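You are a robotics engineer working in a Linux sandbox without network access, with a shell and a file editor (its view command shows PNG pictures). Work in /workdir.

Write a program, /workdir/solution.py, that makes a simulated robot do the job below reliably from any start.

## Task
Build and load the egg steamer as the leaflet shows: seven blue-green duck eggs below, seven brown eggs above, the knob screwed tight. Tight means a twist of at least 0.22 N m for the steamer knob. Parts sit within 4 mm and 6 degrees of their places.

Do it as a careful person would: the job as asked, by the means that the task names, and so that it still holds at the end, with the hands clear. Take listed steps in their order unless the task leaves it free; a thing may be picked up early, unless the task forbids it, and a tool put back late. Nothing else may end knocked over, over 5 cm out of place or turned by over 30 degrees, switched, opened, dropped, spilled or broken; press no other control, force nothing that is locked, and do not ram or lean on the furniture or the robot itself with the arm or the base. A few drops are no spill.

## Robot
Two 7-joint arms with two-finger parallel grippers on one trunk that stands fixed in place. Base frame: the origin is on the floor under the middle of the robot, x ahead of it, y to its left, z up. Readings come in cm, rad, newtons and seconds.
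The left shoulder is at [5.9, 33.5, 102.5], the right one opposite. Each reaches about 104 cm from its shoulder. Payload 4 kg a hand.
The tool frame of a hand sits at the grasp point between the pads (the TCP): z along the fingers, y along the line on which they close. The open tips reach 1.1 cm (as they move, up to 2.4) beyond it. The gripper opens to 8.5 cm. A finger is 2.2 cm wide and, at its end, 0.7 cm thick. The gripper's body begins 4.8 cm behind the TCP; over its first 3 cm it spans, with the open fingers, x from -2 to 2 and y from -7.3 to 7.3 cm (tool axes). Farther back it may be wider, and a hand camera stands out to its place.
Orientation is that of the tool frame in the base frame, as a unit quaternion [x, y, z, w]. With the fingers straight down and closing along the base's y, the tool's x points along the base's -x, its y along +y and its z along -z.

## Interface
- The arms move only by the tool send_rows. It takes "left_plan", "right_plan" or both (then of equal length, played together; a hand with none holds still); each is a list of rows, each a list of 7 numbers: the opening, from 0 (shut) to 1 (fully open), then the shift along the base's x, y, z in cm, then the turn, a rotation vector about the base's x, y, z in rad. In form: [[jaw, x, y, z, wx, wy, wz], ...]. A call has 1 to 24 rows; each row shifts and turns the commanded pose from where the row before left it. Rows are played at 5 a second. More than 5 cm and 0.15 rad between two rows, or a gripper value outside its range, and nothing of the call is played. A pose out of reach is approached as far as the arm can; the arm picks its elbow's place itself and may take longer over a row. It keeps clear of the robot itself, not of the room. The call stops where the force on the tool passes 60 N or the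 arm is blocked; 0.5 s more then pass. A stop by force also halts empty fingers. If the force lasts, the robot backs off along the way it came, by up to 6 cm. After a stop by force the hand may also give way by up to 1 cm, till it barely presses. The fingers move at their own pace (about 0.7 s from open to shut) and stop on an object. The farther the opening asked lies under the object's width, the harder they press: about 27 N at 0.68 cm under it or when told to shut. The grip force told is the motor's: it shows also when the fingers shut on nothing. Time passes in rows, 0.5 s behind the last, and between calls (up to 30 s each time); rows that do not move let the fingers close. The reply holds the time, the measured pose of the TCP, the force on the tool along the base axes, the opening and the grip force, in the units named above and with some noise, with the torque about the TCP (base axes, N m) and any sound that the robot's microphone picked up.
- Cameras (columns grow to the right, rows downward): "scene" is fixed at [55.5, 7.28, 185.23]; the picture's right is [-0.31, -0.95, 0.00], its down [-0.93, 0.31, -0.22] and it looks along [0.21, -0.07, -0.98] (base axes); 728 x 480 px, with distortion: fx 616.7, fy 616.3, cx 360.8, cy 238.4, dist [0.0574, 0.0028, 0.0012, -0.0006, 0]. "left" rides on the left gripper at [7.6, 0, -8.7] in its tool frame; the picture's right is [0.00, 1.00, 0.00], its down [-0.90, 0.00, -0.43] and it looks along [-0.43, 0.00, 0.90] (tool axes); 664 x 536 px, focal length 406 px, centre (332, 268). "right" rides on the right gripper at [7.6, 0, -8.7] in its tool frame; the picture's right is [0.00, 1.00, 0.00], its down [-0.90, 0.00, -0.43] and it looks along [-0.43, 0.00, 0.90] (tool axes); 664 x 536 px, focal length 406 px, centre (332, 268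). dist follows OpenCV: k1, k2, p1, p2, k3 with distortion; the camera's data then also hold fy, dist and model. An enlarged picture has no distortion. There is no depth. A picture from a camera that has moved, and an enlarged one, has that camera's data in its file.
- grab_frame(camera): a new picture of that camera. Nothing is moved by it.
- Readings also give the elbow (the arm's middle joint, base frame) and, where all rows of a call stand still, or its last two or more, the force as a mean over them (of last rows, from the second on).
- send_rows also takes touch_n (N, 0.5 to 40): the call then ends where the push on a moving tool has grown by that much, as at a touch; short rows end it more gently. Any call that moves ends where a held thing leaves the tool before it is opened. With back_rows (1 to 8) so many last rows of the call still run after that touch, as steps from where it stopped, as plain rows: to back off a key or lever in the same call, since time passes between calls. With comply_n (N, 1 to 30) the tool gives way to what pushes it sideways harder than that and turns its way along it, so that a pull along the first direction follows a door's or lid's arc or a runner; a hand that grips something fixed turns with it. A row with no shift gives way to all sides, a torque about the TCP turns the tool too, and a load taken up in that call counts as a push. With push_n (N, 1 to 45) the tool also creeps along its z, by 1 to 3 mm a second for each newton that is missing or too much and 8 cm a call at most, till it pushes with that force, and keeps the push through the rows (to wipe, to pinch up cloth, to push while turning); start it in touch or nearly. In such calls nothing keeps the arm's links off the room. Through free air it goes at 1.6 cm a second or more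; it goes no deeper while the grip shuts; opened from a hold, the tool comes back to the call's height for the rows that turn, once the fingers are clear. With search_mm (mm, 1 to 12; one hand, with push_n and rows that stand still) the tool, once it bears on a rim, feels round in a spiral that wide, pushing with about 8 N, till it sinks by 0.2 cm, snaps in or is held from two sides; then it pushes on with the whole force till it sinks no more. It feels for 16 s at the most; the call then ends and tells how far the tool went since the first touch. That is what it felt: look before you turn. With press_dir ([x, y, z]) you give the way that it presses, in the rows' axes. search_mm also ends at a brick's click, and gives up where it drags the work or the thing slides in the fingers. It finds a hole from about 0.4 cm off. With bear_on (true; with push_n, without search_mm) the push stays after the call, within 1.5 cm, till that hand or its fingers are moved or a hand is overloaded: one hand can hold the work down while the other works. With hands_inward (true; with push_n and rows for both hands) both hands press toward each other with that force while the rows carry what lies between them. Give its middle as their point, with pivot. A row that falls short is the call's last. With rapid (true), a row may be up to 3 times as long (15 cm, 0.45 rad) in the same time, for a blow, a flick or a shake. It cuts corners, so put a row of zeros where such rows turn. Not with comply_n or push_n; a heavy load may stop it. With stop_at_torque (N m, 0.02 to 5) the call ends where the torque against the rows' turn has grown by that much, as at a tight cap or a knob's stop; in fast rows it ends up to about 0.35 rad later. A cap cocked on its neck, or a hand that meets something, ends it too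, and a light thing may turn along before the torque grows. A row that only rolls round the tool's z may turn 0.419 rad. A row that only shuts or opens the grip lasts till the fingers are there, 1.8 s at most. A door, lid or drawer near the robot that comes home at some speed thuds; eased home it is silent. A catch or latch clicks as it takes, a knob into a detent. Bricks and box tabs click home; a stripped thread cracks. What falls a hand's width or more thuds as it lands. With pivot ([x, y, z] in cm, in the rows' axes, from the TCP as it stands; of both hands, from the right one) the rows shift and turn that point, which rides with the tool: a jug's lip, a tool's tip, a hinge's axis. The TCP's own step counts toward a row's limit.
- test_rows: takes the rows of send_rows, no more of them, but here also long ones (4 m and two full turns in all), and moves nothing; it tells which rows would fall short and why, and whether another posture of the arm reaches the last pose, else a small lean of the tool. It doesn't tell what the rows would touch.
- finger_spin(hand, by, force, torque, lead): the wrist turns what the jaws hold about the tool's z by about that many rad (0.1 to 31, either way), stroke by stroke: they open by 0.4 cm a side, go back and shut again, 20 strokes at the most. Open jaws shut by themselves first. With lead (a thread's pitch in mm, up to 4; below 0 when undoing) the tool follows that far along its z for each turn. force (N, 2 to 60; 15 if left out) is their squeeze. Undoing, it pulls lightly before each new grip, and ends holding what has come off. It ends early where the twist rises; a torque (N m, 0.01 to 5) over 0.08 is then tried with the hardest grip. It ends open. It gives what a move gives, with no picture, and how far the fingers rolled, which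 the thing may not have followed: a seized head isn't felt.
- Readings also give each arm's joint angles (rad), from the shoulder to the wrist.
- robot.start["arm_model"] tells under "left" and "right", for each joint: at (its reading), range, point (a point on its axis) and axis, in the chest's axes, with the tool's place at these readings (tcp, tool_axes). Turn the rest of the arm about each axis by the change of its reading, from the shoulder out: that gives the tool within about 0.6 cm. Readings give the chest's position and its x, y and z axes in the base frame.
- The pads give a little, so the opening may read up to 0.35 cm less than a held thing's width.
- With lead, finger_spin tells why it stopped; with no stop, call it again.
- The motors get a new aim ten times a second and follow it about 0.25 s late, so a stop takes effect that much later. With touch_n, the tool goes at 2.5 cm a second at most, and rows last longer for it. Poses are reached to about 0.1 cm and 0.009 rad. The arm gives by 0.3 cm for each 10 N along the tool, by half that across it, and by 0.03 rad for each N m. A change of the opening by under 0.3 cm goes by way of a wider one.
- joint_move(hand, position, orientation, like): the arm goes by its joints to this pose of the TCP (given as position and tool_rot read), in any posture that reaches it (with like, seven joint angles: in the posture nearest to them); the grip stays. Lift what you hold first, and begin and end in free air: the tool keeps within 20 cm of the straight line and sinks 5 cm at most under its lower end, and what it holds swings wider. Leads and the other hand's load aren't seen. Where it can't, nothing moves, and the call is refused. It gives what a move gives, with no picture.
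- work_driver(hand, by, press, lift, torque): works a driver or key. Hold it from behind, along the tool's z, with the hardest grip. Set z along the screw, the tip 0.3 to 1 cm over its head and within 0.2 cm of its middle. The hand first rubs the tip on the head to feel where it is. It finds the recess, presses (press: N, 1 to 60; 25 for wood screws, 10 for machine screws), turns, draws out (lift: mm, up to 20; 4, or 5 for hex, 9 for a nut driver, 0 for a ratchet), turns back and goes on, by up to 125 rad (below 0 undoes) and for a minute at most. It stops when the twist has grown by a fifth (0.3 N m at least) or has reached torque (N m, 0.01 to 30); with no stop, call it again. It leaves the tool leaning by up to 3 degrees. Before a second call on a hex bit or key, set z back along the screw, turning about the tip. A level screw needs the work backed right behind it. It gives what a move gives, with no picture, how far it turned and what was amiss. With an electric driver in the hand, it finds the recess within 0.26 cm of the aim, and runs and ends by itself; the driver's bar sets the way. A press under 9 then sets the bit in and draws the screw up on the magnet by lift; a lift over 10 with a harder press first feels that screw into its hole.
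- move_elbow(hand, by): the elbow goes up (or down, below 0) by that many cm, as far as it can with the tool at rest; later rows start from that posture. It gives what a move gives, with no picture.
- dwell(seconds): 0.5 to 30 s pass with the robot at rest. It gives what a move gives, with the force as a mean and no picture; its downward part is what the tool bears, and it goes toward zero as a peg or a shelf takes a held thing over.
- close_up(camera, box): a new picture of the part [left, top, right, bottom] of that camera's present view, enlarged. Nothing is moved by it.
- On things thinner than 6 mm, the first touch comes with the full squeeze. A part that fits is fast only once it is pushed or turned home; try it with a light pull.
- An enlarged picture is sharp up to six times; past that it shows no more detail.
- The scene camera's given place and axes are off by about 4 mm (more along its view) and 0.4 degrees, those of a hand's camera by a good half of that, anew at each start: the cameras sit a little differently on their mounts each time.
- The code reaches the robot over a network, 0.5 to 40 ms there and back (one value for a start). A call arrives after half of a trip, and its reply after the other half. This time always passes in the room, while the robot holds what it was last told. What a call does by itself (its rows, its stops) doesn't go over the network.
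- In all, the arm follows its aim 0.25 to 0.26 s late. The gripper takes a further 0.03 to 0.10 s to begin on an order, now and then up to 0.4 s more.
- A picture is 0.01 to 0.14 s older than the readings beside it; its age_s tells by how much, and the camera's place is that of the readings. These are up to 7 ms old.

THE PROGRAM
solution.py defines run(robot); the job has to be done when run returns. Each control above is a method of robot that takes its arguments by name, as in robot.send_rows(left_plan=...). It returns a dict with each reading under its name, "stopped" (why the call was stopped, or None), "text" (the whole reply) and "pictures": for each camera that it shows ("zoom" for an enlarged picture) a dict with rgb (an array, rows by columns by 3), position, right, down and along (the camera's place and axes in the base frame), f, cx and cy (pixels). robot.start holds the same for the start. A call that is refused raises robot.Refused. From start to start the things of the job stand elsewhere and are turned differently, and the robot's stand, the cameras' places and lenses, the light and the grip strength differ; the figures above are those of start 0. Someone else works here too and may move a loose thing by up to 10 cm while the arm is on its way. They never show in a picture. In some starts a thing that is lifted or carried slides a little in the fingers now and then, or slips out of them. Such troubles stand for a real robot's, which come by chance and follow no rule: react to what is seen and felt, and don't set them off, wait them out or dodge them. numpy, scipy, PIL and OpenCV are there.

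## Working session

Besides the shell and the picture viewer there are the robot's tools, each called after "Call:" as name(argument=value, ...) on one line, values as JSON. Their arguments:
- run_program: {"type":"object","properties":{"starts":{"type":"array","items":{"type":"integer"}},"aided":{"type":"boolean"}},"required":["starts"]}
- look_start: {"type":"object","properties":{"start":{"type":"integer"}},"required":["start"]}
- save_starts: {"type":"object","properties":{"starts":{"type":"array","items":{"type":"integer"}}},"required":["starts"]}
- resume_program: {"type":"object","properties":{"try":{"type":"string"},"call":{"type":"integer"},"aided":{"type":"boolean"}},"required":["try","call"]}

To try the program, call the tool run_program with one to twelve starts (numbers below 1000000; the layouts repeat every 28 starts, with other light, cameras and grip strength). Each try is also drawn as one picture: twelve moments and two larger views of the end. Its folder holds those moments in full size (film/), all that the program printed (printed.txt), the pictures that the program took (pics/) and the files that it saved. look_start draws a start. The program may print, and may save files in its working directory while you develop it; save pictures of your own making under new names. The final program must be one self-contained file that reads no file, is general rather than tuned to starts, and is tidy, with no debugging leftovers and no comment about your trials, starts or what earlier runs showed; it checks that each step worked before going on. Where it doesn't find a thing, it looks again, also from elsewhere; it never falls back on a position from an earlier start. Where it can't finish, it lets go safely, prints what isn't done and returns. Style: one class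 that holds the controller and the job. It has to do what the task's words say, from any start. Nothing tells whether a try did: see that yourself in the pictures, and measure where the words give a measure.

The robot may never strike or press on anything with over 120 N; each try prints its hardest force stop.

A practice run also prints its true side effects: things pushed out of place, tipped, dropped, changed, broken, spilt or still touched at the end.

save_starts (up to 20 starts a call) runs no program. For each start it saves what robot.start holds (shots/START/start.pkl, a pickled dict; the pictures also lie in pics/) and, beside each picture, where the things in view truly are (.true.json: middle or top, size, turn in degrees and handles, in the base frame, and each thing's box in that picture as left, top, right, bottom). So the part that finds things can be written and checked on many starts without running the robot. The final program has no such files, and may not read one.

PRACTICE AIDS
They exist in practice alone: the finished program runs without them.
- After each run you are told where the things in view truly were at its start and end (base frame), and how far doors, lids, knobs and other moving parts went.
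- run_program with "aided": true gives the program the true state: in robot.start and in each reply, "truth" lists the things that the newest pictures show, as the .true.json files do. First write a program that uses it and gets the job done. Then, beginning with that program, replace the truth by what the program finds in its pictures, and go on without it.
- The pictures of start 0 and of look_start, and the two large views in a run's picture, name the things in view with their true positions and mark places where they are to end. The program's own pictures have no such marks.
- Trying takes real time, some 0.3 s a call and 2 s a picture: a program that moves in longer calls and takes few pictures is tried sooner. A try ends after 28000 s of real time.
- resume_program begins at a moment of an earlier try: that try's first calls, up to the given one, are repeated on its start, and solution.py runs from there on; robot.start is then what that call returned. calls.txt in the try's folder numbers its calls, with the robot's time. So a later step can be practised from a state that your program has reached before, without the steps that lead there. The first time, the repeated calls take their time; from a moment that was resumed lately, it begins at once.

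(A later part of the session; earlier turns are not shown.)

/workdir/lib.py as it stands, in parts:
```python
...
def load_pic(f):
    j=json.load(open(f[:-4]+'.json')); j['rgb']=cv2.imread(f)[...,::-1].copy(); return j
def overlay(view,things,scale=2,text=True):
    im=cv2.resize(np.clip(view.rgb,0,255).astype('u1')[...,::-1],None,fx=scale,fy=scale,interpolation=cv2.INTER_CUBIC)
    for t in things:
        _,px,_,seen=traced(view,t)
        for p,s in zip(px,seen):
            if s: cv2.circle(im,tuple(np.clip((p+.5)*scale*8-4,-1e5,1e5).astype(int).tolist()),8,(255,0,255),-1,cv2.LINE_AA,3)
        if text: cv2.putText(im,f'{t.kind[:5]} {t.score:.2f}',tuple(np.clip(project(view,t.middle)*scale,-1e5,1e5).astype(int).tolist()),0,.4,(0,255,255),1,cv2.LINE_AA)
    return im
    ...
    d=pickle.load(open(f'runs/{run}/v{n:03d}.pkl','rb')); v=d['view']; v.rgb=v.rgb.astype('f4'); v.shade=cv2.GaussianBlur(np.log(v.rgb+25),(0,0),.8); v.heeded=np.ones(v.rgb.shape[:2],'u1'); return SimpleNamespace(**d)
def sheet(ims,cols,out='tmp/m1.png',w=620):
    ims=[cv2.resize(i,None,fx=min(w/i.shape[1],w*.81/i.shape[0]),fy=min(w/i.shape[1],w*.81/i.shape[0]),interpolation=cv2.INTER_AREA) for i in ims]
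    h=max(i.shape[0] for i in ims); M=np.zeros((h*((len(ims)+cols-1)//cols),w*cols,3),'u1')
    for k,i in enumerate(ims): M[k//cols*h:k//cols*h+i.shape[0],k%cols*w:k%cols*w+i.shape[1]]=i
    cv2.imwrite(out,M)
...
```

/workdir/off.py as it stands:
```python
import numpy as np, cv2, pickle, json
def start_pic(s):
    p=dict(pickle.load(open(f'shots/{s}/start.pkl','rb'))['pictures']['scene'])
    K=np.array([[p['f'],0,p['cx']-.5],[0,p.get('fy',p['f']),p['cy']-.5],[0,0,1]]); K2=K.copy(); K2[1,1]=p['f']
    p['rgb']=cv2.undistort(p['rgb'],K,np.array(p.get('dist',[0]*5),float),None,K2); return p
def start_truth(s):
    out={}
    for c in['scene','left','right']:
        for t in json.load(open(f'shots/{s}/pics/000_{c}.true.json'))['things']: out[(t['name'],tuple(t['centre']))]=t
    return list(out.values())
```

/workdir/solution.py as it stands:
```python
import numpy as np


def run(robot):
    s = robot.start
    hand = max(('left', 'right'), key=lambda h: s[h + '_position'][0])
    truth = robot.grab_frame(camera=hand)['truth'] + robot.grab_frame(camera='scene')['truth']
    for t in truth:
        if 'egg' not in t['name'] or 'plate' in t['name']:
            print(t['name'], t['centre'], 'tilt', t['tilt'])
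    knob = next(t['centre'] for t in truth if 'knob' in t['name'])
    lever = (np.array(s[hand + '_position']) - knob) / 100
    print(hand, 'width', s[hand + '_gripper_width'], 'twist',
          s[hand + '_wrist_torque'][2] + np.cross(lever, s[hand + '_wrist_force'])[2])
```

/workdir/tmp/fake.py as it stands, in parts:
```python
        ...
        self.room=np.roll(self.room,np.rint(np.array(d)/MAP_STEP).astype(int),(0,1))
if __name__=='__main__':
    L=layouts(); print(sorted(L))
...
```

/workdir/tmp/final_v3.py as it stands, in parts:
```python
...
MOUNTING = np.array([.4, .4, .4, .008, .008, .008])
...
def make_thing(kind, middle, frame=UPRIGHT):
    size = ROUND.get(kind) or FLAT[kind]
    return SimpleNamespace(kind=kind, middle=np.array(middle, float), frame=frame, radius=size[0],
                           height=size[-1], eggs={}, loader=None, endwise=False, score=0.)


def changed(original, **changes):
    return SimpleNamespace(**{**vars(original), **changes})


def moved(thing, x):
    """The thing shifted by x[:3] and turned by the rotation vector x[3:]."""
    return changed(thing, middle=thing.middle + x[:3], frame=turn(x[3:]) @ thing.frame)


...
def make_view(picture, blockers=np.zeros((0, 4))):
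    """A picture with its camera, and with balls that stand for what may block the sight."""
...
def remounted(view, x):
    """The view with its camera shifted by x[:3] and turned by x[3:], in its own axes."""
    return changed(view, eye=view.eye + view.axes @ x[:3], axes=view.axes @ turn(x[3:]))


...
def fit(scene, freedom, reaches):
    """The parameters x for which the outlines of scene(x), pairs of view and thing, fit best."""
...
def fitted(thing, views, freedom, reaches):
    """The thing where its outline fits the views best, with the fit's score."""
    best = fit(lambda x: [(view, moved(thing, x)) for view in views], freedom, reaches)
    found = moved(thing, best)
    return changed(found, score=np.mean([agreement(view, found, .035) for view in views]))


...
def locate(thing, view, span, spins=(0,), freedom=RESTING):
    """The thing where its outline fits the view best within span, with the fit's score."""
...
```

Call:
resume_program(try="060_start1016", call=626, aided=true)

```text
start 1016: the program crashed; ended at 1140 s after 2 calls; force stops 0; side effects: er knob is still touched; picture: runs/061_start1016/film.png
truly, at the start (base frame, cm): steamer foot middle [80.9, -5.8, 83.1], turned -85.0 degrees; short spacer middle [59.0, -6.6, 75.9], turned 32.0 degrees; duck egg middle [58.1, 25.8, 77.8], turned 9.0 degrees; duck egg middle [58.1, 19.6, 77.8], turned -9.0 degrees; duck egg middle [58.1, 13.4, 77.8], turned 9.0 degrees; duck egg middle [58.1, 7.2, 77.8], turned 24.0 degrees; duck egg middle [63.7, 22.7, 77.9], turned 6.0 degrees; duck egg middle [63.7, 16.5, 77.8], turned 180.0 degrees; duck egg middle [63.7, 10.3, 77.9], turned -6.0 degrees; egg plate middle [79.6, 21.7, 75.0], turned 7.0 degrees; long spacer middle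 [64.1, 33.1, 76.7], turned -16.0 degrees; hen egg middle [58.0, -30.7, 77.4], turned 92.0 degrees; hen egg middle [58.2, -36.9, 77.5], turned -41.0 degrees; hen egg middle [58.4, -43.1, 77.5], turned 45.0 degrees; hen egg middle [58.7, -49.3, 77.4], turned -144.0 degrees; hen egg middle [63.7, -33.6, 77.5], turned 22.0 degrees
truly, at the end (base frame, cm): steamer foot middle [80.8, -5.8, 83.1], turned -85.0 degrees; short spacer middle [80.9, -5.9, 75.9], turned 85.0 degrees; duck egg middle [86.7, -2.4, 78.7], turned -102.0 degrees; duck egg middle [82.9, -12.4, 78.7], turned 158.0 degrees; duck egg middle [87.2, -8.3, 78.7], turned -59.0 degrees; duck egg middle [81.8, 0.8, 78.7], turned 95.0 degrees; duck egg middle [76.1, -0.9, 78.7], turned -37.0 degrees; duck egg middle [74.0, -6.4, 78.7], turned -174.0 degrees; duck egg middle [77.0, -11.5, 78.7], turned -119.0 degrees; egg plate middle [80.8, -5.9, 78.0], turned -85.0 degrees; long spacer middle [80.9, -5.9, 81.7], turned -164.0 degrees; hen egg middle [77.1, -11.5, 85.8], turned -148.0 degrees; hen egg middle [83.0, -12.3, 85.8], turned -13.0 degrees; hen egg middle [86.7, -2.3, 85.8], turned -24.0 degrees; hen egg middle [81.7, 0.9, 85.8], turned 63.0 degrees; hen egg middle [87.2, -8.2, 85.8], turned 122.0 degrees
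steamer foot [80.8, -5.8, 83.1] tilt 0
short spacer [80.9, -5.9, 75.9] tilt 0
egg plate [80.8, -5.9, 78.0] tilt 0
long spacer [80.9, -5.9, 81.7] tilt 0
steamer foot [80.8, -5.8, 83.1] tilt 0
short spacer [80.9, -5.9, 75.9] tilt 0
egg plate [80.8, -5.9, 78.0] tilt 0
long spacer [80.9, -5.9, 81.7] tilt 0
Traceback (most recent call last):
  File "solution.py", line 11, in run
    knob = next(t['centre'] for t in truth if 'knob' in t['name'])
StopIteration
```

Call:
resume_program(try="060_start1013", call=620, aided=true)

```text
start 1013: the program ran to its end; ended at 1117 s after 2 calls; force stops 0; side effects: er knob is still touched; picture: runs/062_start1013/film.png
truly, at the start (base frame, cm): steamer foot middle [80.5, 6.0, 83.1], turned 89.0 degrees; short spacer middle [66.8, 1.0, 75.1], turned -50.0 degrees; duck egg middle [59.8, 44.7, 77.8], turned 3.0 degrees; duck egg middle [59.2, 38.5, 77.8], turned -14.0 degrees; duck egg middle [58.6, 32.3, 77.8], turned 4.0 degrees; duck egg middle [58.1, 26.2, 77.8], turned 19.0 degrees; duck egg middle [65.1, 41.1, 77.9], turned 1.0 degrees; duck egg middle [64.5, 34.9, 77.8], turned 175.0 degrees; duck egg middle [63.9, 28.7, 77.9], turned -12.0 degrees; egg plate middle [82.9, 36.3, 75.0], turned 96.0 degrees; long spacer middle [60.9, 9.8, 77.5], turned -31.0 degrees; hen egg middle [61.6, -12.1, 77.4], turned 85.0 degrees; hen egg middle [61.2, -18.3, 77.5], turned -47.0 degrees; hen egg middle [60.7, -24.5, 77.5], turned 39.0 degrees; hen egg middle [60.3, -30.7, 77.4], turned -151.0 degrees; hen egg middle [67.0, -15.6, 77.5], turned 15.0 degrees
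truly, at the end (base frame, cm): steamer foot middle [80.5, 5.9, 83.1], turned 89.0 degrees; egg plate middle [80.5, 5.9, 78.0], turned -26.0 degrees; hen egg middle [77.6, -0.1, 85.8], turned -167.0 degrees; hen egg middle [85.8, 10.3, 85.8], turned -17.0 degrees; hen egg middle [87.1, 4.5, 85.8], turned 10.0 degrees; hen egg middle [83.5, -0.1, 85.8], turned 179.0 degrees; hen egg middle [73.9, 4.5, 85.8], turned -119.0 degrees; hen egg middle [75.2, 10.2, 85.8], turned 62.0 degrees; hen egg middle [80.5, 12.8, 85.8], turned -31.0 degrees; egg plate middle [80.5, 6.0, 85.5], turned 77.0 degrees; steamer knob middle [80.5, 5.9, 92.1], turned -174.0 degrees; peg board middle [59.2, 4.0, 74.9], turned -89.0 degrees; hen egg tray middle [63.8, -21.8, 75.2], turned -94.0 degrees; leaflet middle [108.0, 29.4, 87.3], turned -86.0 degrees; duck egg tray middle [61.6, 35.3, 75.2], turned -95.0 degrees
steamer foot [80.5, 5.9, 83.1] tilt 0
short spacer [80.6, 5.9, 75.9] tilt 0
egg plate [80.5, 5.9, 78.0] tilt 0
long spacer [80.6, 5.9, 81.7] tilt 0
steamer foot [80.5, 5.9, 83.1] tilt 0
short spacer [80.6, 5.9, 75.9] tilt 0
egg plate [80.5, 5.9, 78.0] tilt 0
long spacer [80.6, 5.9, 81.7] tilt 0
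egg plate [80.5, 6.0, 85.5] tilt 0
steamer knob [80.5, 5.9, 92.1] tilt 0
peg board [59.2, 4.0, 74.9] tilt 0
leaflet [108.0, 29.4, 87.3] tilt 0
left width 3.56 twist 0.5599600000000001
```

```bash
cd /workdir; cp solution.py tmp/probe.py; cp tmp/final_v3.py solution.py
```

```text
(no output)
```

```bash
cd /workdir; cmp solution.py tmp/final_v3.py && cmp solution.py runs/060_start1008/solution.py && echo "solution.py is the tested file"
cat > tmp/t_e.py <<'EOF'
import sys
from lib import *
def check(run,foot):
    ims=[];ends=[]
    for s,xy in foot.items():
        d=f'runs/{run}_start{s}'
        f=sorted(glob.glob(d+'/pics/*_zoom.png'),key=lambda f:int(os.path.basename(f).split('_')[0]))[-1]
        v=make_view(load_pic(f))
        p=make_thing('plate',(*xy,85.5)); p.eggs=dict.fromkeys(range(7),'hen egg')
        p=changed(locate(p,v,1.,range(-24,25,3)),middle=p.middle)
        x=fit(lambda x:[(remounted(v,x[:6]),moved(p,x[6:]))],np.r_[MOUNTING,.04,.04,.01,.002,.002,.1],[.9,.6,.4,.25,.15,.1,.1])
        w=remounted(v,x[:6])
        k=fitted(make_thing('knob',(*xy,92.3)),[w],np.array([.04,.04,1,.001,.001,.001]),[.4,.25,.15,.1])
        print(s,'knob',k.middle,round(k.score,2))
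        ims.append(overlay(v,[],1)); ends.append(cv2.imread(sorted(glob.glob(d+'/film/11_*'))[0]))
        for i in (ims[-1],ends[-1]): cv2.putText(i,str(s),(10,30),0,1,(0,255,255),2)
    sheet(ims,4,'tmp/m1.png',480); sheet(ends,4,'tmp/m2.png',500)
if __name__=='__main__':
    check('060',{1008:(85.2,2.9),1010:(82.8,5.4),1013:(80.5,5.9),1016:(80.8,-5.8),1019:(76.7,.6),1022:(86.4,1.0),1025:(82.8,-10),1027:(74.8,11.9),1029:(85.7,5.8),1031:(81.1,1.0),1034:(86.5,-3.3),1035:(91.5,-4.1)})
EOF
./py tmp/t_e.py
```

```text
solution.py is the tested file
1008 knob [85.2   2.89 92.22] 0.81
1010 knob [82.81  5.35 92.15] 0.83
1013 knob [80.5   5.86 92.2 ] 0.85
1016 knob [80.81 -5.82 92.13] 0.87
1019 knob [76.71  0.58 92.17] 0.85
1022 knob [86.41  0.98 92.2 ] 0.86
1025 knob [ 82.82 -10.02  92.14] 0.83
1027 knob [74.82 11.87 92.19] 0.8
1029 knob [85.71  5.76 92.16] 0.87
1031 knob [81.11  0.99 92.18] 0.85
1034 knob [86.52 -3.32 92.16] 0.83
1035 knob [91.52 -4.11 92.13] 0.84
```

```bash
cd /workdir; cmp solution.py tmp/final_v3.py && echo "solution.py is the tested file"; ls runs | tail -3
```

```text
solution.py is the tested file
060_start1035
061_start1016
062_start1013
```

Call:
run_program(starts=[2017,2019,2020,2022,2023,2025,2028,2031,2034,2036,2038,2041], aided=false)

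```text
start 2017: the program ran to its end; ended at 1152 s after 631 calls; force stops 0; side effects: none; picture: runs/063_start2017/film.png
truly, at the start (base frame, cm): steamer foot middle [75.8, 3.0, 83.1], turned -89.0 degrees; short spacer middle [71.8, 19.9, 75.1], turned 1.0 degrees; duck egg middle [58.1, 38.6, 77.8], turned 9.0 degrees; duck egg middle [58.1, 32.4, 77.8], turned -9.0 degrees; duck egg middle [58.2, 26.2, 77.8], turned 9.0 degrees; duck egg middle [58.3, 20.0, 77.8], turned 24.0 degrees; duck egg middle [63.7, 35.6, 77.9], turned 7.0 degrees; duck egg middle [63.8, 29.4, 77.8], turned -180.0 degrees; duck egg middle [63.8, 23.2, 77.9], turned -6.0 degrees; egg plate middle [81.1, 41.5, 75.0], turned 110.0 degrees; long spacer middle [54.7, 8.2, 76.7], turned 16.0 degrees; hen egg middle [55.8, -12.5, 77.4], turned 90.0 degrees; hen egg middle [55.8, -18.7, 77.5], turned -43.0 degrees; hen egg middle [55.9, -24.9, 77.5], turned 43.0 degrees; hen egg middle [55.9, -31.1, 77.4], turned -146.0 degrees; hen egg middle [61.4, -15.5, 77.5], turned 20.0 degrees
truly, at the end (base frame, cm): steamer foot middle [75.8, 3.0, 83.1], turned -89.0 degrees; short spacer middle [75.8, 3.0, 75.9], turned 28.0 degrees; duck egg middle [81.2, 7.0, 78.8], turned -59.0 degrees; duck egg middle [82.3, 1.2, 78.7], turned -107.0 degrees; duck egg middle [78.4, -3.3, 78.7], turned -86.0 degrees; duck egg middle [76.1, 9.7, 78.7], turned 126.0 degrees; duck egg middle [70.6, 7.5, 78.8], turned -132.0 degrees; duck egg middle [69.0, 1.8, 78.7], turned -131.0 degrees; duck egg middle [72.5, -3.0, 78.7], turned -112.0 degrees; egg plate middle [75.7, 3.0, 78.0], turned 23.0 degrees; long spacer middle [75.8, 3.0, 81.7], turned -93.0 degrees; hen egg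 middle [72.5, -2.9, 85.8], turned -129.0 degrees; hen egg middle [78.4, -3.2, 85.9], turned 22.0 degrees; hen egg middle [81.3, 7.0, 85.8], turned 17.0 degrees; hen egg middle [69.1, 1.9, 85.8], turned -172.0 degrees; hen egg middle [82.3, 1.2, 85.8], turned -32.0 degrees
The steamer is built.

start 2019: the program ran to its end; ended at 1188 s after 644 calls; force stops 0; side effects: none; picture: runs/063_start2019/film.png
truly, at the start (base frame, cm): steamer foot middle [82.6, 1.5, 83.1], turned -180.0 degrees; short spacer middle [55.0, -11.0, 75.1], turned 19.0 degrees; duck egg middle [58.5, 37.1, 77.8], turned 17.0 degrees; duck egg middle [59.4, 30.9, 77.8], turned -1.0 degrees; duck egg middle [60.3, 24.8, 77.8], turned 17.0 degrees; duck egg middle [61.1, 18.7, 77.8], turned 32.0 degrees; duck egg middle [64.5, 34.8, 77.9], turned 15.0 degrees; duck egg middle [65.4, 28.7, 77.8], turned -172.0 degrees; duck egg middle [66.2, 22.5, 77.9], turned 2.0 degrees; egg plate middle [82.9, 29.7, 75.0], turned -175.0 degrees; long spacer middle [59.0, -5.0, 77.5], turned 178.0 degrees; hen egg middle [56.1, -17.4, 77.4], turned 90.0 degrees; hen egg middle [56.2, -23.6, 77.5], turned -42.0 degrees; hen egg middle [56.3, -29.8, 77.5], turned 44.0 degrees; hen egg middle [56.4, -36.0, 77.4], turned -146.0 degrees; hen egg middle [61.8, -20.4, 77.5], turned 20.0 degrees
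truly, at the end (base frame, cm): steamer foot middle [82.6, 1.5, 83.1], turned 180.0 degrees; short spacer middle [82.6, 1.5, 75.9], turned 118.0 degrees; duck egg middle [88.0, 5.5, 78.7], turned 118.0 degrees; duck egg middle [89.1, -0.3, 78.7], turned -79.0 degrees; duck egg middle [85.2, -4.7, 78.7], turned -155.0 degrees; duck egg middle [82.8, 8.3, 78.7], turned 121.0 degrees; duck egg middle [77.4, 6.0, 78.7], turned -166.0 degrees; duck egg middle [75.9, 0.3, 78.7], turned 175.0 degrees; duck egg middle [79.3, -4.5, 78.7], turned -132.0 degrees; egg plate middle [82.5, 1.5, 78.0], turned 126.0 degrees; long spacer middle [82.6, 1.5, 81.7], turned 136.0 degrees; hen egg middle [79.4, -4.4, 85.8], turned -125.0 degrees; hen egg middle [85.3, -4.7, 85.8], turned -128.0 degrees; hen egg middle [88.0, 5.6, 85.8], turned 147.0 degrees; hen egg middle [75.9, 0.3, 85.8], turned -162.0 degrees; hen egg middle [89.1, -0.2, 85.9], turned 21.0 degrees
The steamer is built.

start 2020: the program ran to its end; ended at 1174 s after 651 calls; force stops 0; side effects: none; picture: runs/063_start2020/film.png
truly, at the start (base frame, cm): steamer foot middle [76.3, 8.9, 83.1], turned -94.0 degrees; short spacer middle [61.0, 6.1, 75.9], turned -43.0 degrees; duck egg middle [57.7, 45.9, 77.8], turned 9.0 degrees; duck egg middle [57.7, 39.7, 77.8], turned -9.0 degrees; duck egg middle [57.7, 33.5, 77.8], turned 9.0 degrees; duck egg middle [57.7, 27.3, 77.8], turned 24.0 degrees; duck egg middle [63.3, 42.8, 77.9], turned 6.0 degrees; duck egg middle [63.3, 36.6, 77.8], turned 180.0 degrees; duck egg middle [63.3, 30.4, 77.9], turned -6.0 degrees; egg plate middle [82.7, 33.7, 75.0], turned -72.0 degrees; long spacer middle [53.1, 15.9, 74.9], turned -88.0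 degrees; hen egg middle [60.5, -7.9, 77.4], turned 88.0 degrees; hen egg middle [60.3, -14.1, 77.5], turned -45.0 degrees; hen egg middle [60.1, -20.3, 77.5], turned 41.0 degrees; hen egg middle [59.9, -26.5, 77.4], turned -148.0 degrees; hen egg middle [66.0, -11.2, 77.5], turned 18.0 degrees
truly, at the end (base frame, cm): steamer foot middle [76.3, 8.9, 83.1], turned -94.0 degrees; short spacer middle [76.3, 8.8, 75.9], turned 74.0 degrees; duck egg middle [73.4, 2.6, 78.7], turned -4.0 degrees; duck egg middle [79.4, 2.8, 78.7], turned -141.0 degrees; duck egg middle [81.5, 13.2, 78.7], turned 125.0 degrees; duck egg middle [76.1, 15.6, 78.7], turned 84.0 degrees; duck egg middle [70.8, 13.0, 78.7], turned -147.0 degrees; duck egg middle [69.7, 7.2, 78.7], turned -177.0 degrees; duck egg middle [82.9, 7.5, 78.7], turned -113.0 degrees; egg plate middle [76.2, 8.8, 78.0], turned -179.0 degrees; long spacer middle [76.3, 8.8, 81.7], turned 4.0 degrees; hen egg middle [73.5, 2.7, 85.8], turned -122.0 degrees; hen egg middle [81.4, 13.3, 85.9], turned -4.0 degrees; hen egg middle [82.9, 7.6, 85.9], turned -53.0 degrees; hen egg middle [79.4, 2.9, 85.8], turned -120.0 degrees; hen egg middle [76.1, 15.7, 85.8], turned 56.0 degrees
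The steamer is built.

start 2022: the program ran to its end; ended at 1621 s after 860 calls; force stops 0; side effects: none; picture: runs/063_start2022/film.png
truly, at the start (base frame, cm): steamer foot middle [80.0, 5.0, 83.1], turned -90.0 degrees; short spacer middle [63.0, -4.4, 75.9], turned 81.0 degrees; duck egg middle [60.9, 40.1, 77.8], turned 9.0 degrees; duck egg middle [60.9, 33.9, 77.8], turned -9.0 degrees; duck egg middle [60.9, 27.7, 77.8], turned 9.0 degrees; duck egg middle [60.9, 21.5, 77.8], turned 24.0 degrees; duck egg middle [66.5, 37.0, 77.9], turned 7.0 degrees; duck egg middle [66.5, 30.8, 77.8], turned -180.0 degrees; duck egg middle [66.5, 24.6, 77.9], turned -6.0 degrees; egg plate middle [85.8, 35.6, 75.0], turned 27.0 degrees; long spacer middle [67.0, 3.9, 76.7], turned 110.0 degrees; hen egg middle [63.3, -16.3, 77.4], turned 88.0 degrees; hen egg middle [63.1, -22.5, 77.5], turned -44.0 degrees; hen egg middle [63.0, -28.7, 77.5], turned 42.0 degrees; hen egg middle [62.8, -34.9, 77.4], turned -148.0 degrees; hen egg middle [68.8, -19.5, 77.5], turned 18.0 degrees
truly, at the end (base frame, cm): steamer foot middle [80.0, 5.1, 83.1], turned -90.0 degrees; short spacer middle [80.0, 5.0, 75.9], turned 30.0 degrees; duck egg middle [85.1, 9.4, 78.8], turned -43.0 degrees; duck egg middle [86.6, 3.6, 78.7], turned 25.0 degrees; duck egg middle [83.0, -1.0, 78.7], turned -105.0 degrees; duck egg middle [79.8, 11.8, 78.7], turned 99.0 degrees; duck egg middle [74.5, 9.1, 78.7], turned 12.0 degrees; duck egg middle [73.4, 3.4, 78.7], turned -170.0 degrees; duck egg middle [77.1, -1.2, 78.7], turned -95.0 degrees; egg plate middle [79.9, 5.0, 78.0], turned -76.0 degrees; long spacer middle [80.0, 5.0, 81.7], turned 11.0 degrees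; hen egg middle [77.1, -1.1, 85.8], turned 162.0 degrees; hen egg middle [83.0, -1.0, 85.8], turned -150.0 degrees; hen egg middle [85.2, 9.4, 85.8], turned -56.0 degrees; hen egg middle [79.9, 11.9, 85.8], turned 137.0 degrees; hen egg middle [86.6, 3.7, 85.9], turned 21.0 degrees
Setback: the short spacer is not properly in the fingers.
Setback: the plate does not reach its seat.
Setback: the long spacer does not reach its seat.
The steamer is built.

start 2023: the program ran to its end; ended at 1344 s after 709 calls; force stops 0; side effects: none; picture: runs/063_start2023/film.png
truly, at the start (base frame, cm): steamer foot middle [75.0, -3.9, 83.1], turned -88.0 degrees; short spacer middle [60.6, 7.2, 75.1], turned 148.0 degrees; duck egg middle [57.4, 32.1, 77.8], turned 7.0 degrees; duck egg middle [57.2, 25.9, 77.8], turned -11.0 degrees; duck egg middle [57.0, 19.7, 77.8], turned 7.0 degrees; duck egg middle [56.8, 13.5, 77.8], turned 22.0 degrees; duck egg middle [62.9, 28.8, 77.9], turned 4.0 degrees; duck egg middle [62.7, 22.6, 77.8], turned 178.0 degrees; duck egg middle [62.5, 16.4, 77.9], turned -8.0 degrees; egg plate middle [82.5, 24.9, 75.0], turned 23.0 degrees; long spacer middle [59.8, 2.4, 77.5], turned -24.0 degrees; hen egg middle [64.0, -25.5, 77.4], turned 90.0 degrees; hen egg middle [64.0, -31.7, 77.5], turned -43.0 degrees; hen egg middle [64.0, -37.9, 77.5], turned 43.0 degrees; hen egg middle [64.0, -44.1, 77.4], turned -147.0 degrees; hen egg middle [69.6, -28.6, 77.5], turned 20.0 degrees
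truly, at the end (base frame, cm): steamer foot middle [75.0, -3.9, 83.1], turned -88.0 degrees; short spacer middle [75.0, -4.0, 75.9], turned -149.0 degrees; duck egg middle [70.3, 0.9, 78.7], turned 139.0 degrees; duck egg middle [77.0, -10.5, 78.7], turned 32.0 degrees; duck egg middle [80.8, -0.5, 78.7], turned 84.0 degrees; duck egg middle [75.9, 2.8, 78.8], turned -122.0 degrees; duck egg middle [68.2, -4.5, 78.7], turned -154.0 degrees; duck egg middle [71.2, -9.6, 78.7], turned -106.0 degrees; duck egg middle [81.3, -6.4, 78.7], turned -30.0 degrees; egg plate middle [75.0, -4.0, 78.0], turned -85.0 degrees; long spacer middle [75.0, -4.0, 81.7], turned 160.0 degrees; hen egg middle [71.3, -9.6, 85.9], turned 41.0 degrees; hen egg middle [77.1, -10.4, 85.8], turned -145.0 degrees; hen egg middle [80.8, -0.4, 85.8], turned -58.0 degrees; hen egg middle [75.9, 2.8, 85.8], turned 33.0 degrees; hen egg middle [81.4, -6.3, 85.8], turned -27.0 degrees
Setback: the short spacer is not where it was expected.
The steamer is built.

start 2025: the program ran to its end; ended at 1129 s after 638 calls; force stops 0; side effects: none; picture: runs/063_start2025/film.png
truly, at the start (base frame, cm): steamer foot middle [84.4, -5.5, 83.1], turned -82.0 degrees; short spacer middle [69.2, -9.5, 75.9], turned -132.0 degrees; duck egg middle [63.1, 30.8, 77.8], turned 9.0 degrees; duck egg middle [63.1, 24.6, 77.8], turned -9.0 degrees; duck egg middle [63.1, 18.4, 77.8], turned 9.0 degrees; duck egg middle [63.1, 12.2, 77.8], turned 24.0 degrees; duck egg middle [68.7, 27.7, 77.9], turned 6.0 degrees; duck egg middle [68.7, 21.5, 77.8], turned 180.0 degrees; duck egg middle [68.7, 15.3, 77.9], turned -6.0 degrees; egg plate middle [84.6, 24.3, 75.0], turned 85.0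 degrees; long spacer middle [59.9, -12.9, 76.7], turned -147.0 degrees; hen egg middle [64.2, -22.9, 77.4], turned 91.0 degrees; hen egg middle [64.4, -29.1, 77.5], turned -42.0 degrees; hen egg middle [64.5, -35.3, 77.5], turned 44.0 degrees; hen egg middle [64.6, -41.5, 77.4], turned -145.0 degrees; hen egg middle [69.9, -25.9, 77.5], turned 21.0 degrees
truly, at the end (base frame, cm): steamer foot middle [84.4, -5.5, 83.1], turned -82.0 degrees; short spacer middle [84.5, -5.5, 75.9], turned -12.0 degrees; duck egg middle [90.2, -1.9, 78.7], turned -25.0 degrees; duck egg middle [90.8, -7.8, 78.7], turned 39.0 degrees; duck egg middle [86.6, -11.9, 78.7], turned -117.0 degrees; duck egg middle [85.2, 1.2, 78.7], turned 80.0 degrees; duck egg middle [79.6, -0.7, 78.7], turned -33.0 degrees; duck egg middle [77.6, -6.3, 78.8], turned -177.0 degrees; duck egg middle [80.7, -11.3, 78.7], turned 179.0 degrees; egg plate middle [84.4, -5.5, 78.0], turned -32.0 degrees; long spacer middle [84.4, -5.6, 81.7], turned 146.0 degrees; hen egg middle [80.8, -11.2, 85.8], turned 97.0 degrees; hen egg middle [86.7, -11.8, 85.9], turned -163.0 degrees; hen egg middle [85.1, 1.3, 85.8], turned -53.0 degrees; hen egg middle [90.1, -1.8, 85.8], turned -16.0 degrees; hen egg middle [90.8, -7.7, 85.8], turned -3.0 degrees
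The steamer is built.

start 2028: the program ran to its end; ended at 1119 s after 624 calls; force stops 0; side effects: none; picture: runs/063_start2028/film.png
truly, at the start (base frame, cm): steamer foot middle [74.1, 7.3, 83.1], turned -89.0 degrees; short spacer middle [54.5, -8.8, 75.1], turned 33.0 degrees; duck egg middle [58.1, 40.8, 77.8], turned 9.0 degrees; duck egg middle [58.1, 34.6, 77.8], turned -9.0 degrees; duck egg middle [58.1, 28.4, 77.8], turned 9.0 degrees; duck egg middle [58.1, 22.2, 77.8], turned 24.0 degrees; duck egg middle [63.7, 37.7, 77.9], turned 6.0 degrees; duck egg middle [63.7, 31.5, 77.8], turned 180.0 degrees; duck egg middle [63.7, 25.3, 77.9], turned -6.0 degrees; egg plate middle [79.5, 29.5, 75.0], turned -90.0 degrees; long spacer middle [51.3, 11.5, 76.7], turned 110.0 degrees; hen egg middle [59.0, -16.1, 77.4], turned 92.0 degrees; hen egg middle [59.2, -22.3, 77.5], turned -41.0 degrees; hen egg middle [59.4, -28.5, 77.5], turned 45.0 degrees; hen egg middle [59.6, -34.7, 77.4], turned -144.0 degrees; hen egg middle [64.7, -19.0, 77.5], turned 22.0 degrees
truly, at the end (base frame, cm): steamer foot middle [74.1, 7.3, 83.1], turned -89.0 degrees; duck egg middle [71.1, 1.2, 78.7], turned -165.0 degrees; duck egg middle [76.9, 1.1, 78.7], turned -15.0 degrees; duck egg middle [79.4, 11.4, 78.7], turned 144.0 degrees; duck egg middle [74.1, 14.0, 78.7], turned -37.0 degrees; duck egg middle [68.8, 11.5, 78.7], turned -117.0 degrees; duck egg middle [67.4, 5.8, 78.8], turned -112.0 degrees; duck egg middle [80.6, 5.7, 78.7], turned -38.0 degrees; egg plate middle [74.1, 7.2, 78.0], turned 128.0 degrees; long spacer middle [74.1, 7.2, 81.7], turned 18.0 degrees; hen egg middle [71.2, 1.1, 85.8], turned -112.0 degrees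; hen egg middle [77.1, 1.2, 85.8], turned 27.0 degrees; hen egg middle [79.3, 11.6, 85.9], turned -49.0 degrees; hen egg middle [74.0, 14.1, 85.8], turned 1.0 degrees; hen egg middle [80.7, 5.9, 85.8], turned -2.0 degrees; hen egg middle [68.7, 11.4, 85.8], turned 148.0 degrees
The steamer is built.

start 2031: the program ran to its end; ended at 1347 s after 698 calls; force stops 0; side effects: none; picture: runs/063_start2031/film.png
truly, at the start (base frame, cm): steamer foot middle [79.9, 5.3, 83.1], turned -83.0 degrees; short spacer middle [52.1, -10.9, 75.1], turned 10.0 degrees; duck egg middle [57.8, 37.9, 77.8], turned 7.0 degrees; duck egg middle [57.7, 31.7, 77.8], turned -10.0 degrees; duck egg middle [57.5, 25.5, 77.8], turned 8.0 degrees; duck egg middle [57.4, 19.3, 77.8], turned 22.0 degrees; duck egg middle [63.4, 34.7, 77.9], turned 5.0 degrees; duck egg middle [63.2, 28.5, 77.8], turned 179.0 degrees; duck egg middle [63.0, 22.3, 77.9], turned -8.0 degrees; egg plate middle [82.1, 31.2, 75.0], turned 70.0 degrees; long spacer middle [52.3, -22.4, 76.7], turned 80.0 degrees; hen egg middle [58.2, -15.5, 77.4], turned 89.0 degrees; hen egg middle [58.1, -21.7, 77.5], turned -43.0 degrees; hen egg middle [58.1, -27.9, 77.5], turned 42.0 degrees; hen egg middle [58.0, -34.1, 77.4], turned -147.0 degrees; hen egg middle [63.7, -18.6, 77.5], turned 19.0 degrees
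truly, at the end (base frame, cm): steamer foot middle [79.9, 5.3, 83.1], turned -83.0 degrees; short spacer middle [79.9, 5.3, 75.9], turned 65.0 degrees; duck egg middle [76.8, -0.8, 78.7], turned -149.0 degrees; duck egg middle [82.7, -0.9, 78.7], turned -17.0 degrees; duck egg middle [85.2, 9.4, 78.7], turned -19.0 degrees; duck egg middle [80.0, 12.0, 78.7], turned 129.0 degrees; duck egg middle [74.6, 9.6, 78.7], turned -136.0 degrees; duck egg middle [73.2, 3.8, 78.7], turned 104.0 degrees; duck egg middle [86.5, 3.7, 78.7], turned 117.0 degrees; egg plate middle [79.9, 5.3, 78.0], turned -26.0 degrees; hen egg middle [76.8, -0.7, 85.8], turned -42.0 degrees; hen egg middle [82.7, -0.8, 85.8], turned 33.0 degrees; hen egg middle [85.3, 9.5, 85.8], turned 143.0 degrees; hen egg middle [80.0, 12.1, 85.8], turned 42.0 degrees; hen egg middle [86.4, 3.7, 85.8], turned 3.0 degrees; hen egg middle [74.6, 9.7, 85.8], turned 102.0 degrees
Setback: the short spacer is not properly in the fingers.
The steamer is built.

start 2034: the program ran to its end; ended at 1178 s after 627 calls; force stops 0; side effects: none; picture: runs/063_start2034/film.png
truly, at the start (base frame, cm): steamer foot middle [82.0, 4.3, 83.1], turned -105.0 degrees; short spacer middle [54.7, 9.2, 75.1], turned -81.0 degrees; duck egg middle [59.4, 41.2, 77.8], turned 7.0 degrees; duck egg middle [59.2, 35.0, 77.8], turned -10.0 degrees; duck egg middle [59.1, 28.8, 77.8], turned 8.0 degrees; duck egg middle [58.9, 22.6, 77.8], turned 22.0 degrees; duck egg middle [64.9, 38.0, 77.9], turned 5.0 degrees; duck egg middle [64.7, 31.8, 77.8], turned 179.0 degrees; duck egg middle [64.6, 25.6, 77.9], turned -8.0 degrees; egg plate middle [81.5, 30.6, 75.0], turned -104.0 degrees; long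 spacer middle [64.1, 1.2, 76.7], turned 53.0 degrees; hen egg middle [60.4, -15.6, 77.4], turned 78.0 degrees; hen egg middle [59.1, -21.6, 77.5], turned -54.0 degrees; hen egg middle [57.9, -27.7, 77.5], turned 31.0 degrees; hen egg middle [56.6, -33.8, 77.4], turned -158.0 degrees; hen egg middle [65.2, -19.7, 77.5], turned 8.0 degrees
truly, at the end (base frame, cm): steamer foot middle [82.0, 4.3, 83.1], turned -106.0 degrees; short spacer middle [82.1, 4.3, 75.9], turned -3.0 degrees; duck egg middle [84.8, -1.9, 78.7], turned -80.0 degrees; duck egg middle [78.9, -1.8, 78.7], turned 34.0 degrees; duck egg middle [87.4, 8.4, 78.7], turned -40.0 degrees; duck egg middle [82.2, 11.0, 78.7], turned 130.0 degrees; duck egg middle [76.8, 8.6, 78.8], turned 179.0 degrees; duck egg middle [75.4, 2.9, 78.7], turned 179.0 degrees; duck egg middle [88.6, 2.7, 78.7], turned -48.0 degrees; egg plate middle [82.0, 4.3, 78.0], turned 127.0 degrees; long spacer middle [82.0, 4.3, 81.7], turned -83.0 degrees; hen egg middle [78.9, -1.7, 85.8], turned -117.0 degrees; hen egg middle [88.6, 2.7, 85.8], turned -87.0 degrees; hen egg middle [87.4, 8.5, 85.8], turned 37.0 degrees; hen egg middle [84.8, -1.8, 85.8], turned -20.0 degrees; hen egg middle [75.3, 3.0, 85.8], turned 45.0 degrees
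The steamer is built.

start 2036: the program ran to its end; ended at 1272 s after 699 calls; force stops 0; side effects: none; picture: runs/063_start2036/film.png
truly, at the start (base frame, cm): steamer foot middle [79.0, -6.6, 83.1], turned 90.0 degrees; short spacer middle [53.1, 11.7, 75.1], turned 174.0 degrees; duck egg middle [59.4, 31.2, 77.8], turned 11.0 degrees; duck egg middle [59.7, 25.0, 77.8], turned -7.0 degrees; duck egg middle [59.9, 18.8, 77.8], turned 11.0 degrees; duck egg middle [60.1, 12.6, 77.8], turned 26.0 degrees; duck egg middle [65.1, 28.3, 77.9], turned 9.0 degrees; duck egg middle [65.4, 22.1, 77.8], turned -178.0 degrees; duck egg middle [65.6, 15.9, 77.9], turned -4.0 degrees; egg plate middle [82.3, 16.8, 75.0], turned 100.0 degrees; long spacer middle [65.1, 2.0, 76.7], turned 96.0 degrees; hen egg middle [62.0, -26.5, 77.4], turned 73.0 degrees; hen egg middle [60.2, -32.5, 77.5], turned -59.0 degrees; hen egg middle [58.5, -38.4, 77.5], turned 26.0 degrees; hen egg middle [56.7, -44.4, 77.4], turned -163.0 degrees; hen egg middle [66.5, -31.1, 77.5], turned 3.0 degrees
truly, at the end (base frame, cm): steamer foot middle [79.0, -6.6, 83.1], turned 90.0 degrees; short spacer middle [79.0, -6.6, 75.9], turned -125.0 degrees; duck egg middle [84.8, -3.2, 78.7], turned 47.0 degrees; duck egg middle [85.3, -9.1, 78.7], turned 25.0 degrees; duck egg middle [81.0, -13.1, 78.7], turned -130.0 degrees; duck egg middle [80.0, 0.0, 78.7], turned 128.0 degrees; duck egg middle [74.3, -1.7, 78.7], turned 40.0 degrees; duck egg middle [72.2, -7.2, 78.7], turned 177.0 degrees; duck egg middle [75.2, -12.3, 78.7], turned -147.0 degrees; egg plate middle [79.0, -6.7, 78.0], turned -34.0 degrees; long spacer middle [79.0, -6.7, 81.7], turned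 20.0 degrees; hen egg middle [81.1, -13.0, 85.8], turned 78.0 degrees; hen egg middle [84.8, -3.1, 85.8], turned 96.0 degrees; hen egg middle [85.3, -8.9, 85.8], turned -91.0 degrees; hen egg middle [75.2, -12.3, 85.8], turned -176.0 degrees; hen egg middle [72.2, -7.2, 85.8], turned -122.0 degrees
Setback: the short spacer is not properly in the fingers.
The steamer is built.

start 2038: the program ran to its end; ended at 1171 s after 650 calls; force stops 0; side effects: none; picture: runs/063_start2038/film.png
truly, at the start (base frame, cm): steamer foot middle [75.4, 0.5, 83.1], turned -88.0 degrees; short spacer middle [54.5, -0.6, 75.1], turned 166.0 degrees; duck egg middle [56.4, 40.1, 77.8], turned 11.0 degrees; duck egg middle [56.6, 33.9, 77.8], turned -7.0 degrees; duck egg middle [56.9, 27.7, 77.8], turned 11.0 degrees; duck egg middle [57.2, 21.5, 77.8], turned 26.0 degrees; duck egg middle [62.1, 37.3, 77.9], turned 9.0 degrees; duck egg middle [62.4, 31.1, 77.8], turned -178.0 degrees; duck egg middle [62.6, 24.9, 77.9], turned -4.0 degrees; egg plate middle [78.1, 26.2, 75.0], turned -89.0 degrees; long spacer middle [62.2, -7.5, 76.7], turned -91.0 degrees; hen egg middle [58.5, -19.1, 77.4], turned 89.0 degrees; hen egg middle [58.5, -25.3, 77.5], turned -43.0 degrees; hen egg middle [58.4, -31.5, 77.5], turned 43.0 degrees; hen egg middle [58.4, -37.7, 77.4], turned -147.0 degrees; hen egg middle [64.1, -22.3, 77.5], turned 19.0 degrees
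truly, at the end (base frame, cm): steamer foot middle [75.4, 0.5, 83.1], turned -88.0 degrees; short spacer middle [75.5, 0.5, 75.9], turned -171.0 degrees; duck egg middle [70.5, 5.2, 78.7], turned 157.0 degrees; duck egg middle [77.8, -5.9, 78.7], turned 25.0 degrees; duck egg middle [81.1, 4.3, 78.7], turned -61.0 degrees; duck egg middle [76.0, 7.2, 78.7], turned 48.0 degrees; duck egg middle [68.7, -0.5, 78.7], turned 25.0 degrees; duck egg middle [71.9, -5.4, 78.7], turned -78.0 degrees; duck egg middle [81.9, -1.6, 78.8], turned -24.0 degrees; egg plate middle [75.4, 0.5, 78.0], turned 124.0 degrees; long spacer middle [75.5, 0.5, 81.7], turned 136.0 degrees; hen egg middle [72.1, -5.4, 85.8], turned 163.0 degrees; hen egg middle [78.0, -5.7, 85.8], turned -62.0 degrees; hen egg middle [81.0, 4.5, 85.8], turned -53.0 degrees; hen egg middle [75.9, 7.3, 85.8], turned -75.0 degrees; hen egg middle [82.0, -1.4, 85.9], turned -74.0 degrees
The steamer is built.

start 2041: the program ran to its end; ended at 1301 s after 693 calls; force stops 0; side effects: none; picture: runs/063_start2041/film.png
truly, at the start (base frame, cm): steamer foot middle [76.7, -0.9, 83.1], turned -90.0 degrees; short spacer middle [52.9, -7.8, 75.1], turned 64.0 degrees; duck egg middle [58.1, 35.8, 77.8], turned 9.0 degrees; duck egg middle [58.1, 29.6, 77.8], turned -9.0 degrees; duck egg middle [58.1, 23.4, 77.8], turned 9.0 degrees; duck egg middle [58.1, 17.2, 77.8], turned 24.0 degrees; duck egg middle [63.7, 32.7, 77.9], turned 6.0 degrees; duck egg middle [63.7, 26.5, 77.8], turned 180.0 degrees; duck egg middle [63.7, 20.3, 77.9], turned -6.0 degrees; egg plate middle [83.2, 28.4, 75.0], turned 143.0 degrees; long spacer middle [63.7, -8.4, 76.7], turned 96.0 degrees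; hen egg middle [58.3, -19.0, 77.4], turned 101.0 degrees; hen egg middle [59.6, -25.1, 77.5], turned -31.0 degrees; hen egg middle [60.8, -31.2, 77.5], turned 54.0 degrees; hen egg middle [62.0, -37.2, 77.4], turned -135.0 degrees; hen egg middle [64.4, -20.9, 77.5], turned 31.0 degrees
truly, at the end (base frame, cm): steamer foot middle [76.7, -0.9, 83.1], turned -90.0 degrees; short spacer middle [76.8, -0.9, 75.9], turned 140.0 degrees; duck egg middle [82.4, 2.8, 78.7], turned -94.0 degrees; duck egg middle [83.1, -3.1, 78.7], turned 16.0 degrees; duck egg middle [79.0, -7.4, 78.7], turned 104.0 degrees; duck egg middle [77.3, 5.8, 78.7], turned 78.0 degrees; duck egg middle [71.8, 3.8, 78.8], turned 91.0 degrees; duck egg middle [70.0, -1.8, 78.7], turned 170.0 degrees; duck egg middle [73.1, -6.7, 78.7], turned -77.0 degrees; egg plate middle [76.7, -0.9, 78.0], turned 71.0 degrees; long spacer middle [76.8, -0.9, 81.7], turned -4.0 degrees; hen egg middle [73.2, -6.7, 85.8], turned -121.0 degrees; hen egg middle [79.0, -7.2, 85.8], turned -72.0 degrees; hen egg middle [82.4, 2.9, 85.8], turned -85.0 degrees; hen egg middle [77.4, 5.9, 85.8], turned -43.0 degrees; hen egg middle [83.1, -3.0, 85.8], turned -18.0 degrees
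Setback: the short spacer is not properly in the fingers.
The steamer is built.
```

```bash
cd /workdir; cat > tmp/t_e2.py <<'EOF'
import sys; sys.path.insert(0,'tmp')
from t_e import check
check('063',{2017:(75.8,3.0),2019:(82.6,1.5),2020:(76.3,8.9),2022:(80.0,5.1),2023:(75.0,-3.9),2025:(84.4,-5.5),2028:(74.1,7.3),2031:(79.9,5.3),2034:(82.0,4.3),2036:(79.0,-6.6),2038:(75.4,.5),2041:(76.7,-.9)})
EOF
./py tmp/t_e2.py; for s in 2022 2023 2031 2036 2041; do echo $s $(ls runs/063_start$s/film); done
```

```text
2017 knob [75.82  2.98 92.11] 0.85
2019 knob [82.61  1.48 92.14] 0.82
2020 knob [76.32  8.87 92.19] 0.84
2022 knob [80.01  5.06 92.15] 0.83
2023 knob [75.   -3.93 92.12] 0.82
2025 knob [84.43 -5.53 92.07] 0.83
2028 knob [74.13  7.27 92.19] 0.85
2031 knob [79.9   5.28 92.22] 0.84
2034 knob [82.    4.29 92.25] 0.73
2036 knob [79.03 -6.63 92.13] 0.85
2038 knob [75.4   0.48 92.13] 0.82
2041 knob [76.7  -0.93 92.21] 0.83
2022 00_0s.png 01_46s.png 02_106s.png 03_158s.png 04_243s.png 05_393s.png 06_544s.png 07_837s.png 08_982s.png 09_1150s.png 10_1418s.png 11_1621s.png
2023 00_0s.png 01_44s.png 02_90s.png 03_154s.png 04_219s.png 05_322s.png 06_448s.png 07_615s.png 08_807s.png 09_994s.png 10_1168s.png 11_1344s.png
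2031 00_0s.png 01_46s.png 02_101s.png 03_152s.png 04_218s.png 05_308s.png 06_489s.png 07_676s.png 08_836s.png 09_980s.png 10_1211s.png 11_1347s.png
2036 00_0s.png 01_44s.png 02_89s.png 03_134s.png 04_201s.png 05_293s.png 06_426s.png 07_587s.png 08_807s.png 09_947s.png 10_1107s.png 11_1272s.png
2041 00_0s.png 01_47s.png 02_90s.png 03_141s.png 04_205s.png 05_299s.png 06_427s.png 07_589s.png 08_815s.png 09_951s.png 10_1114s.png 11_1301s.png
```

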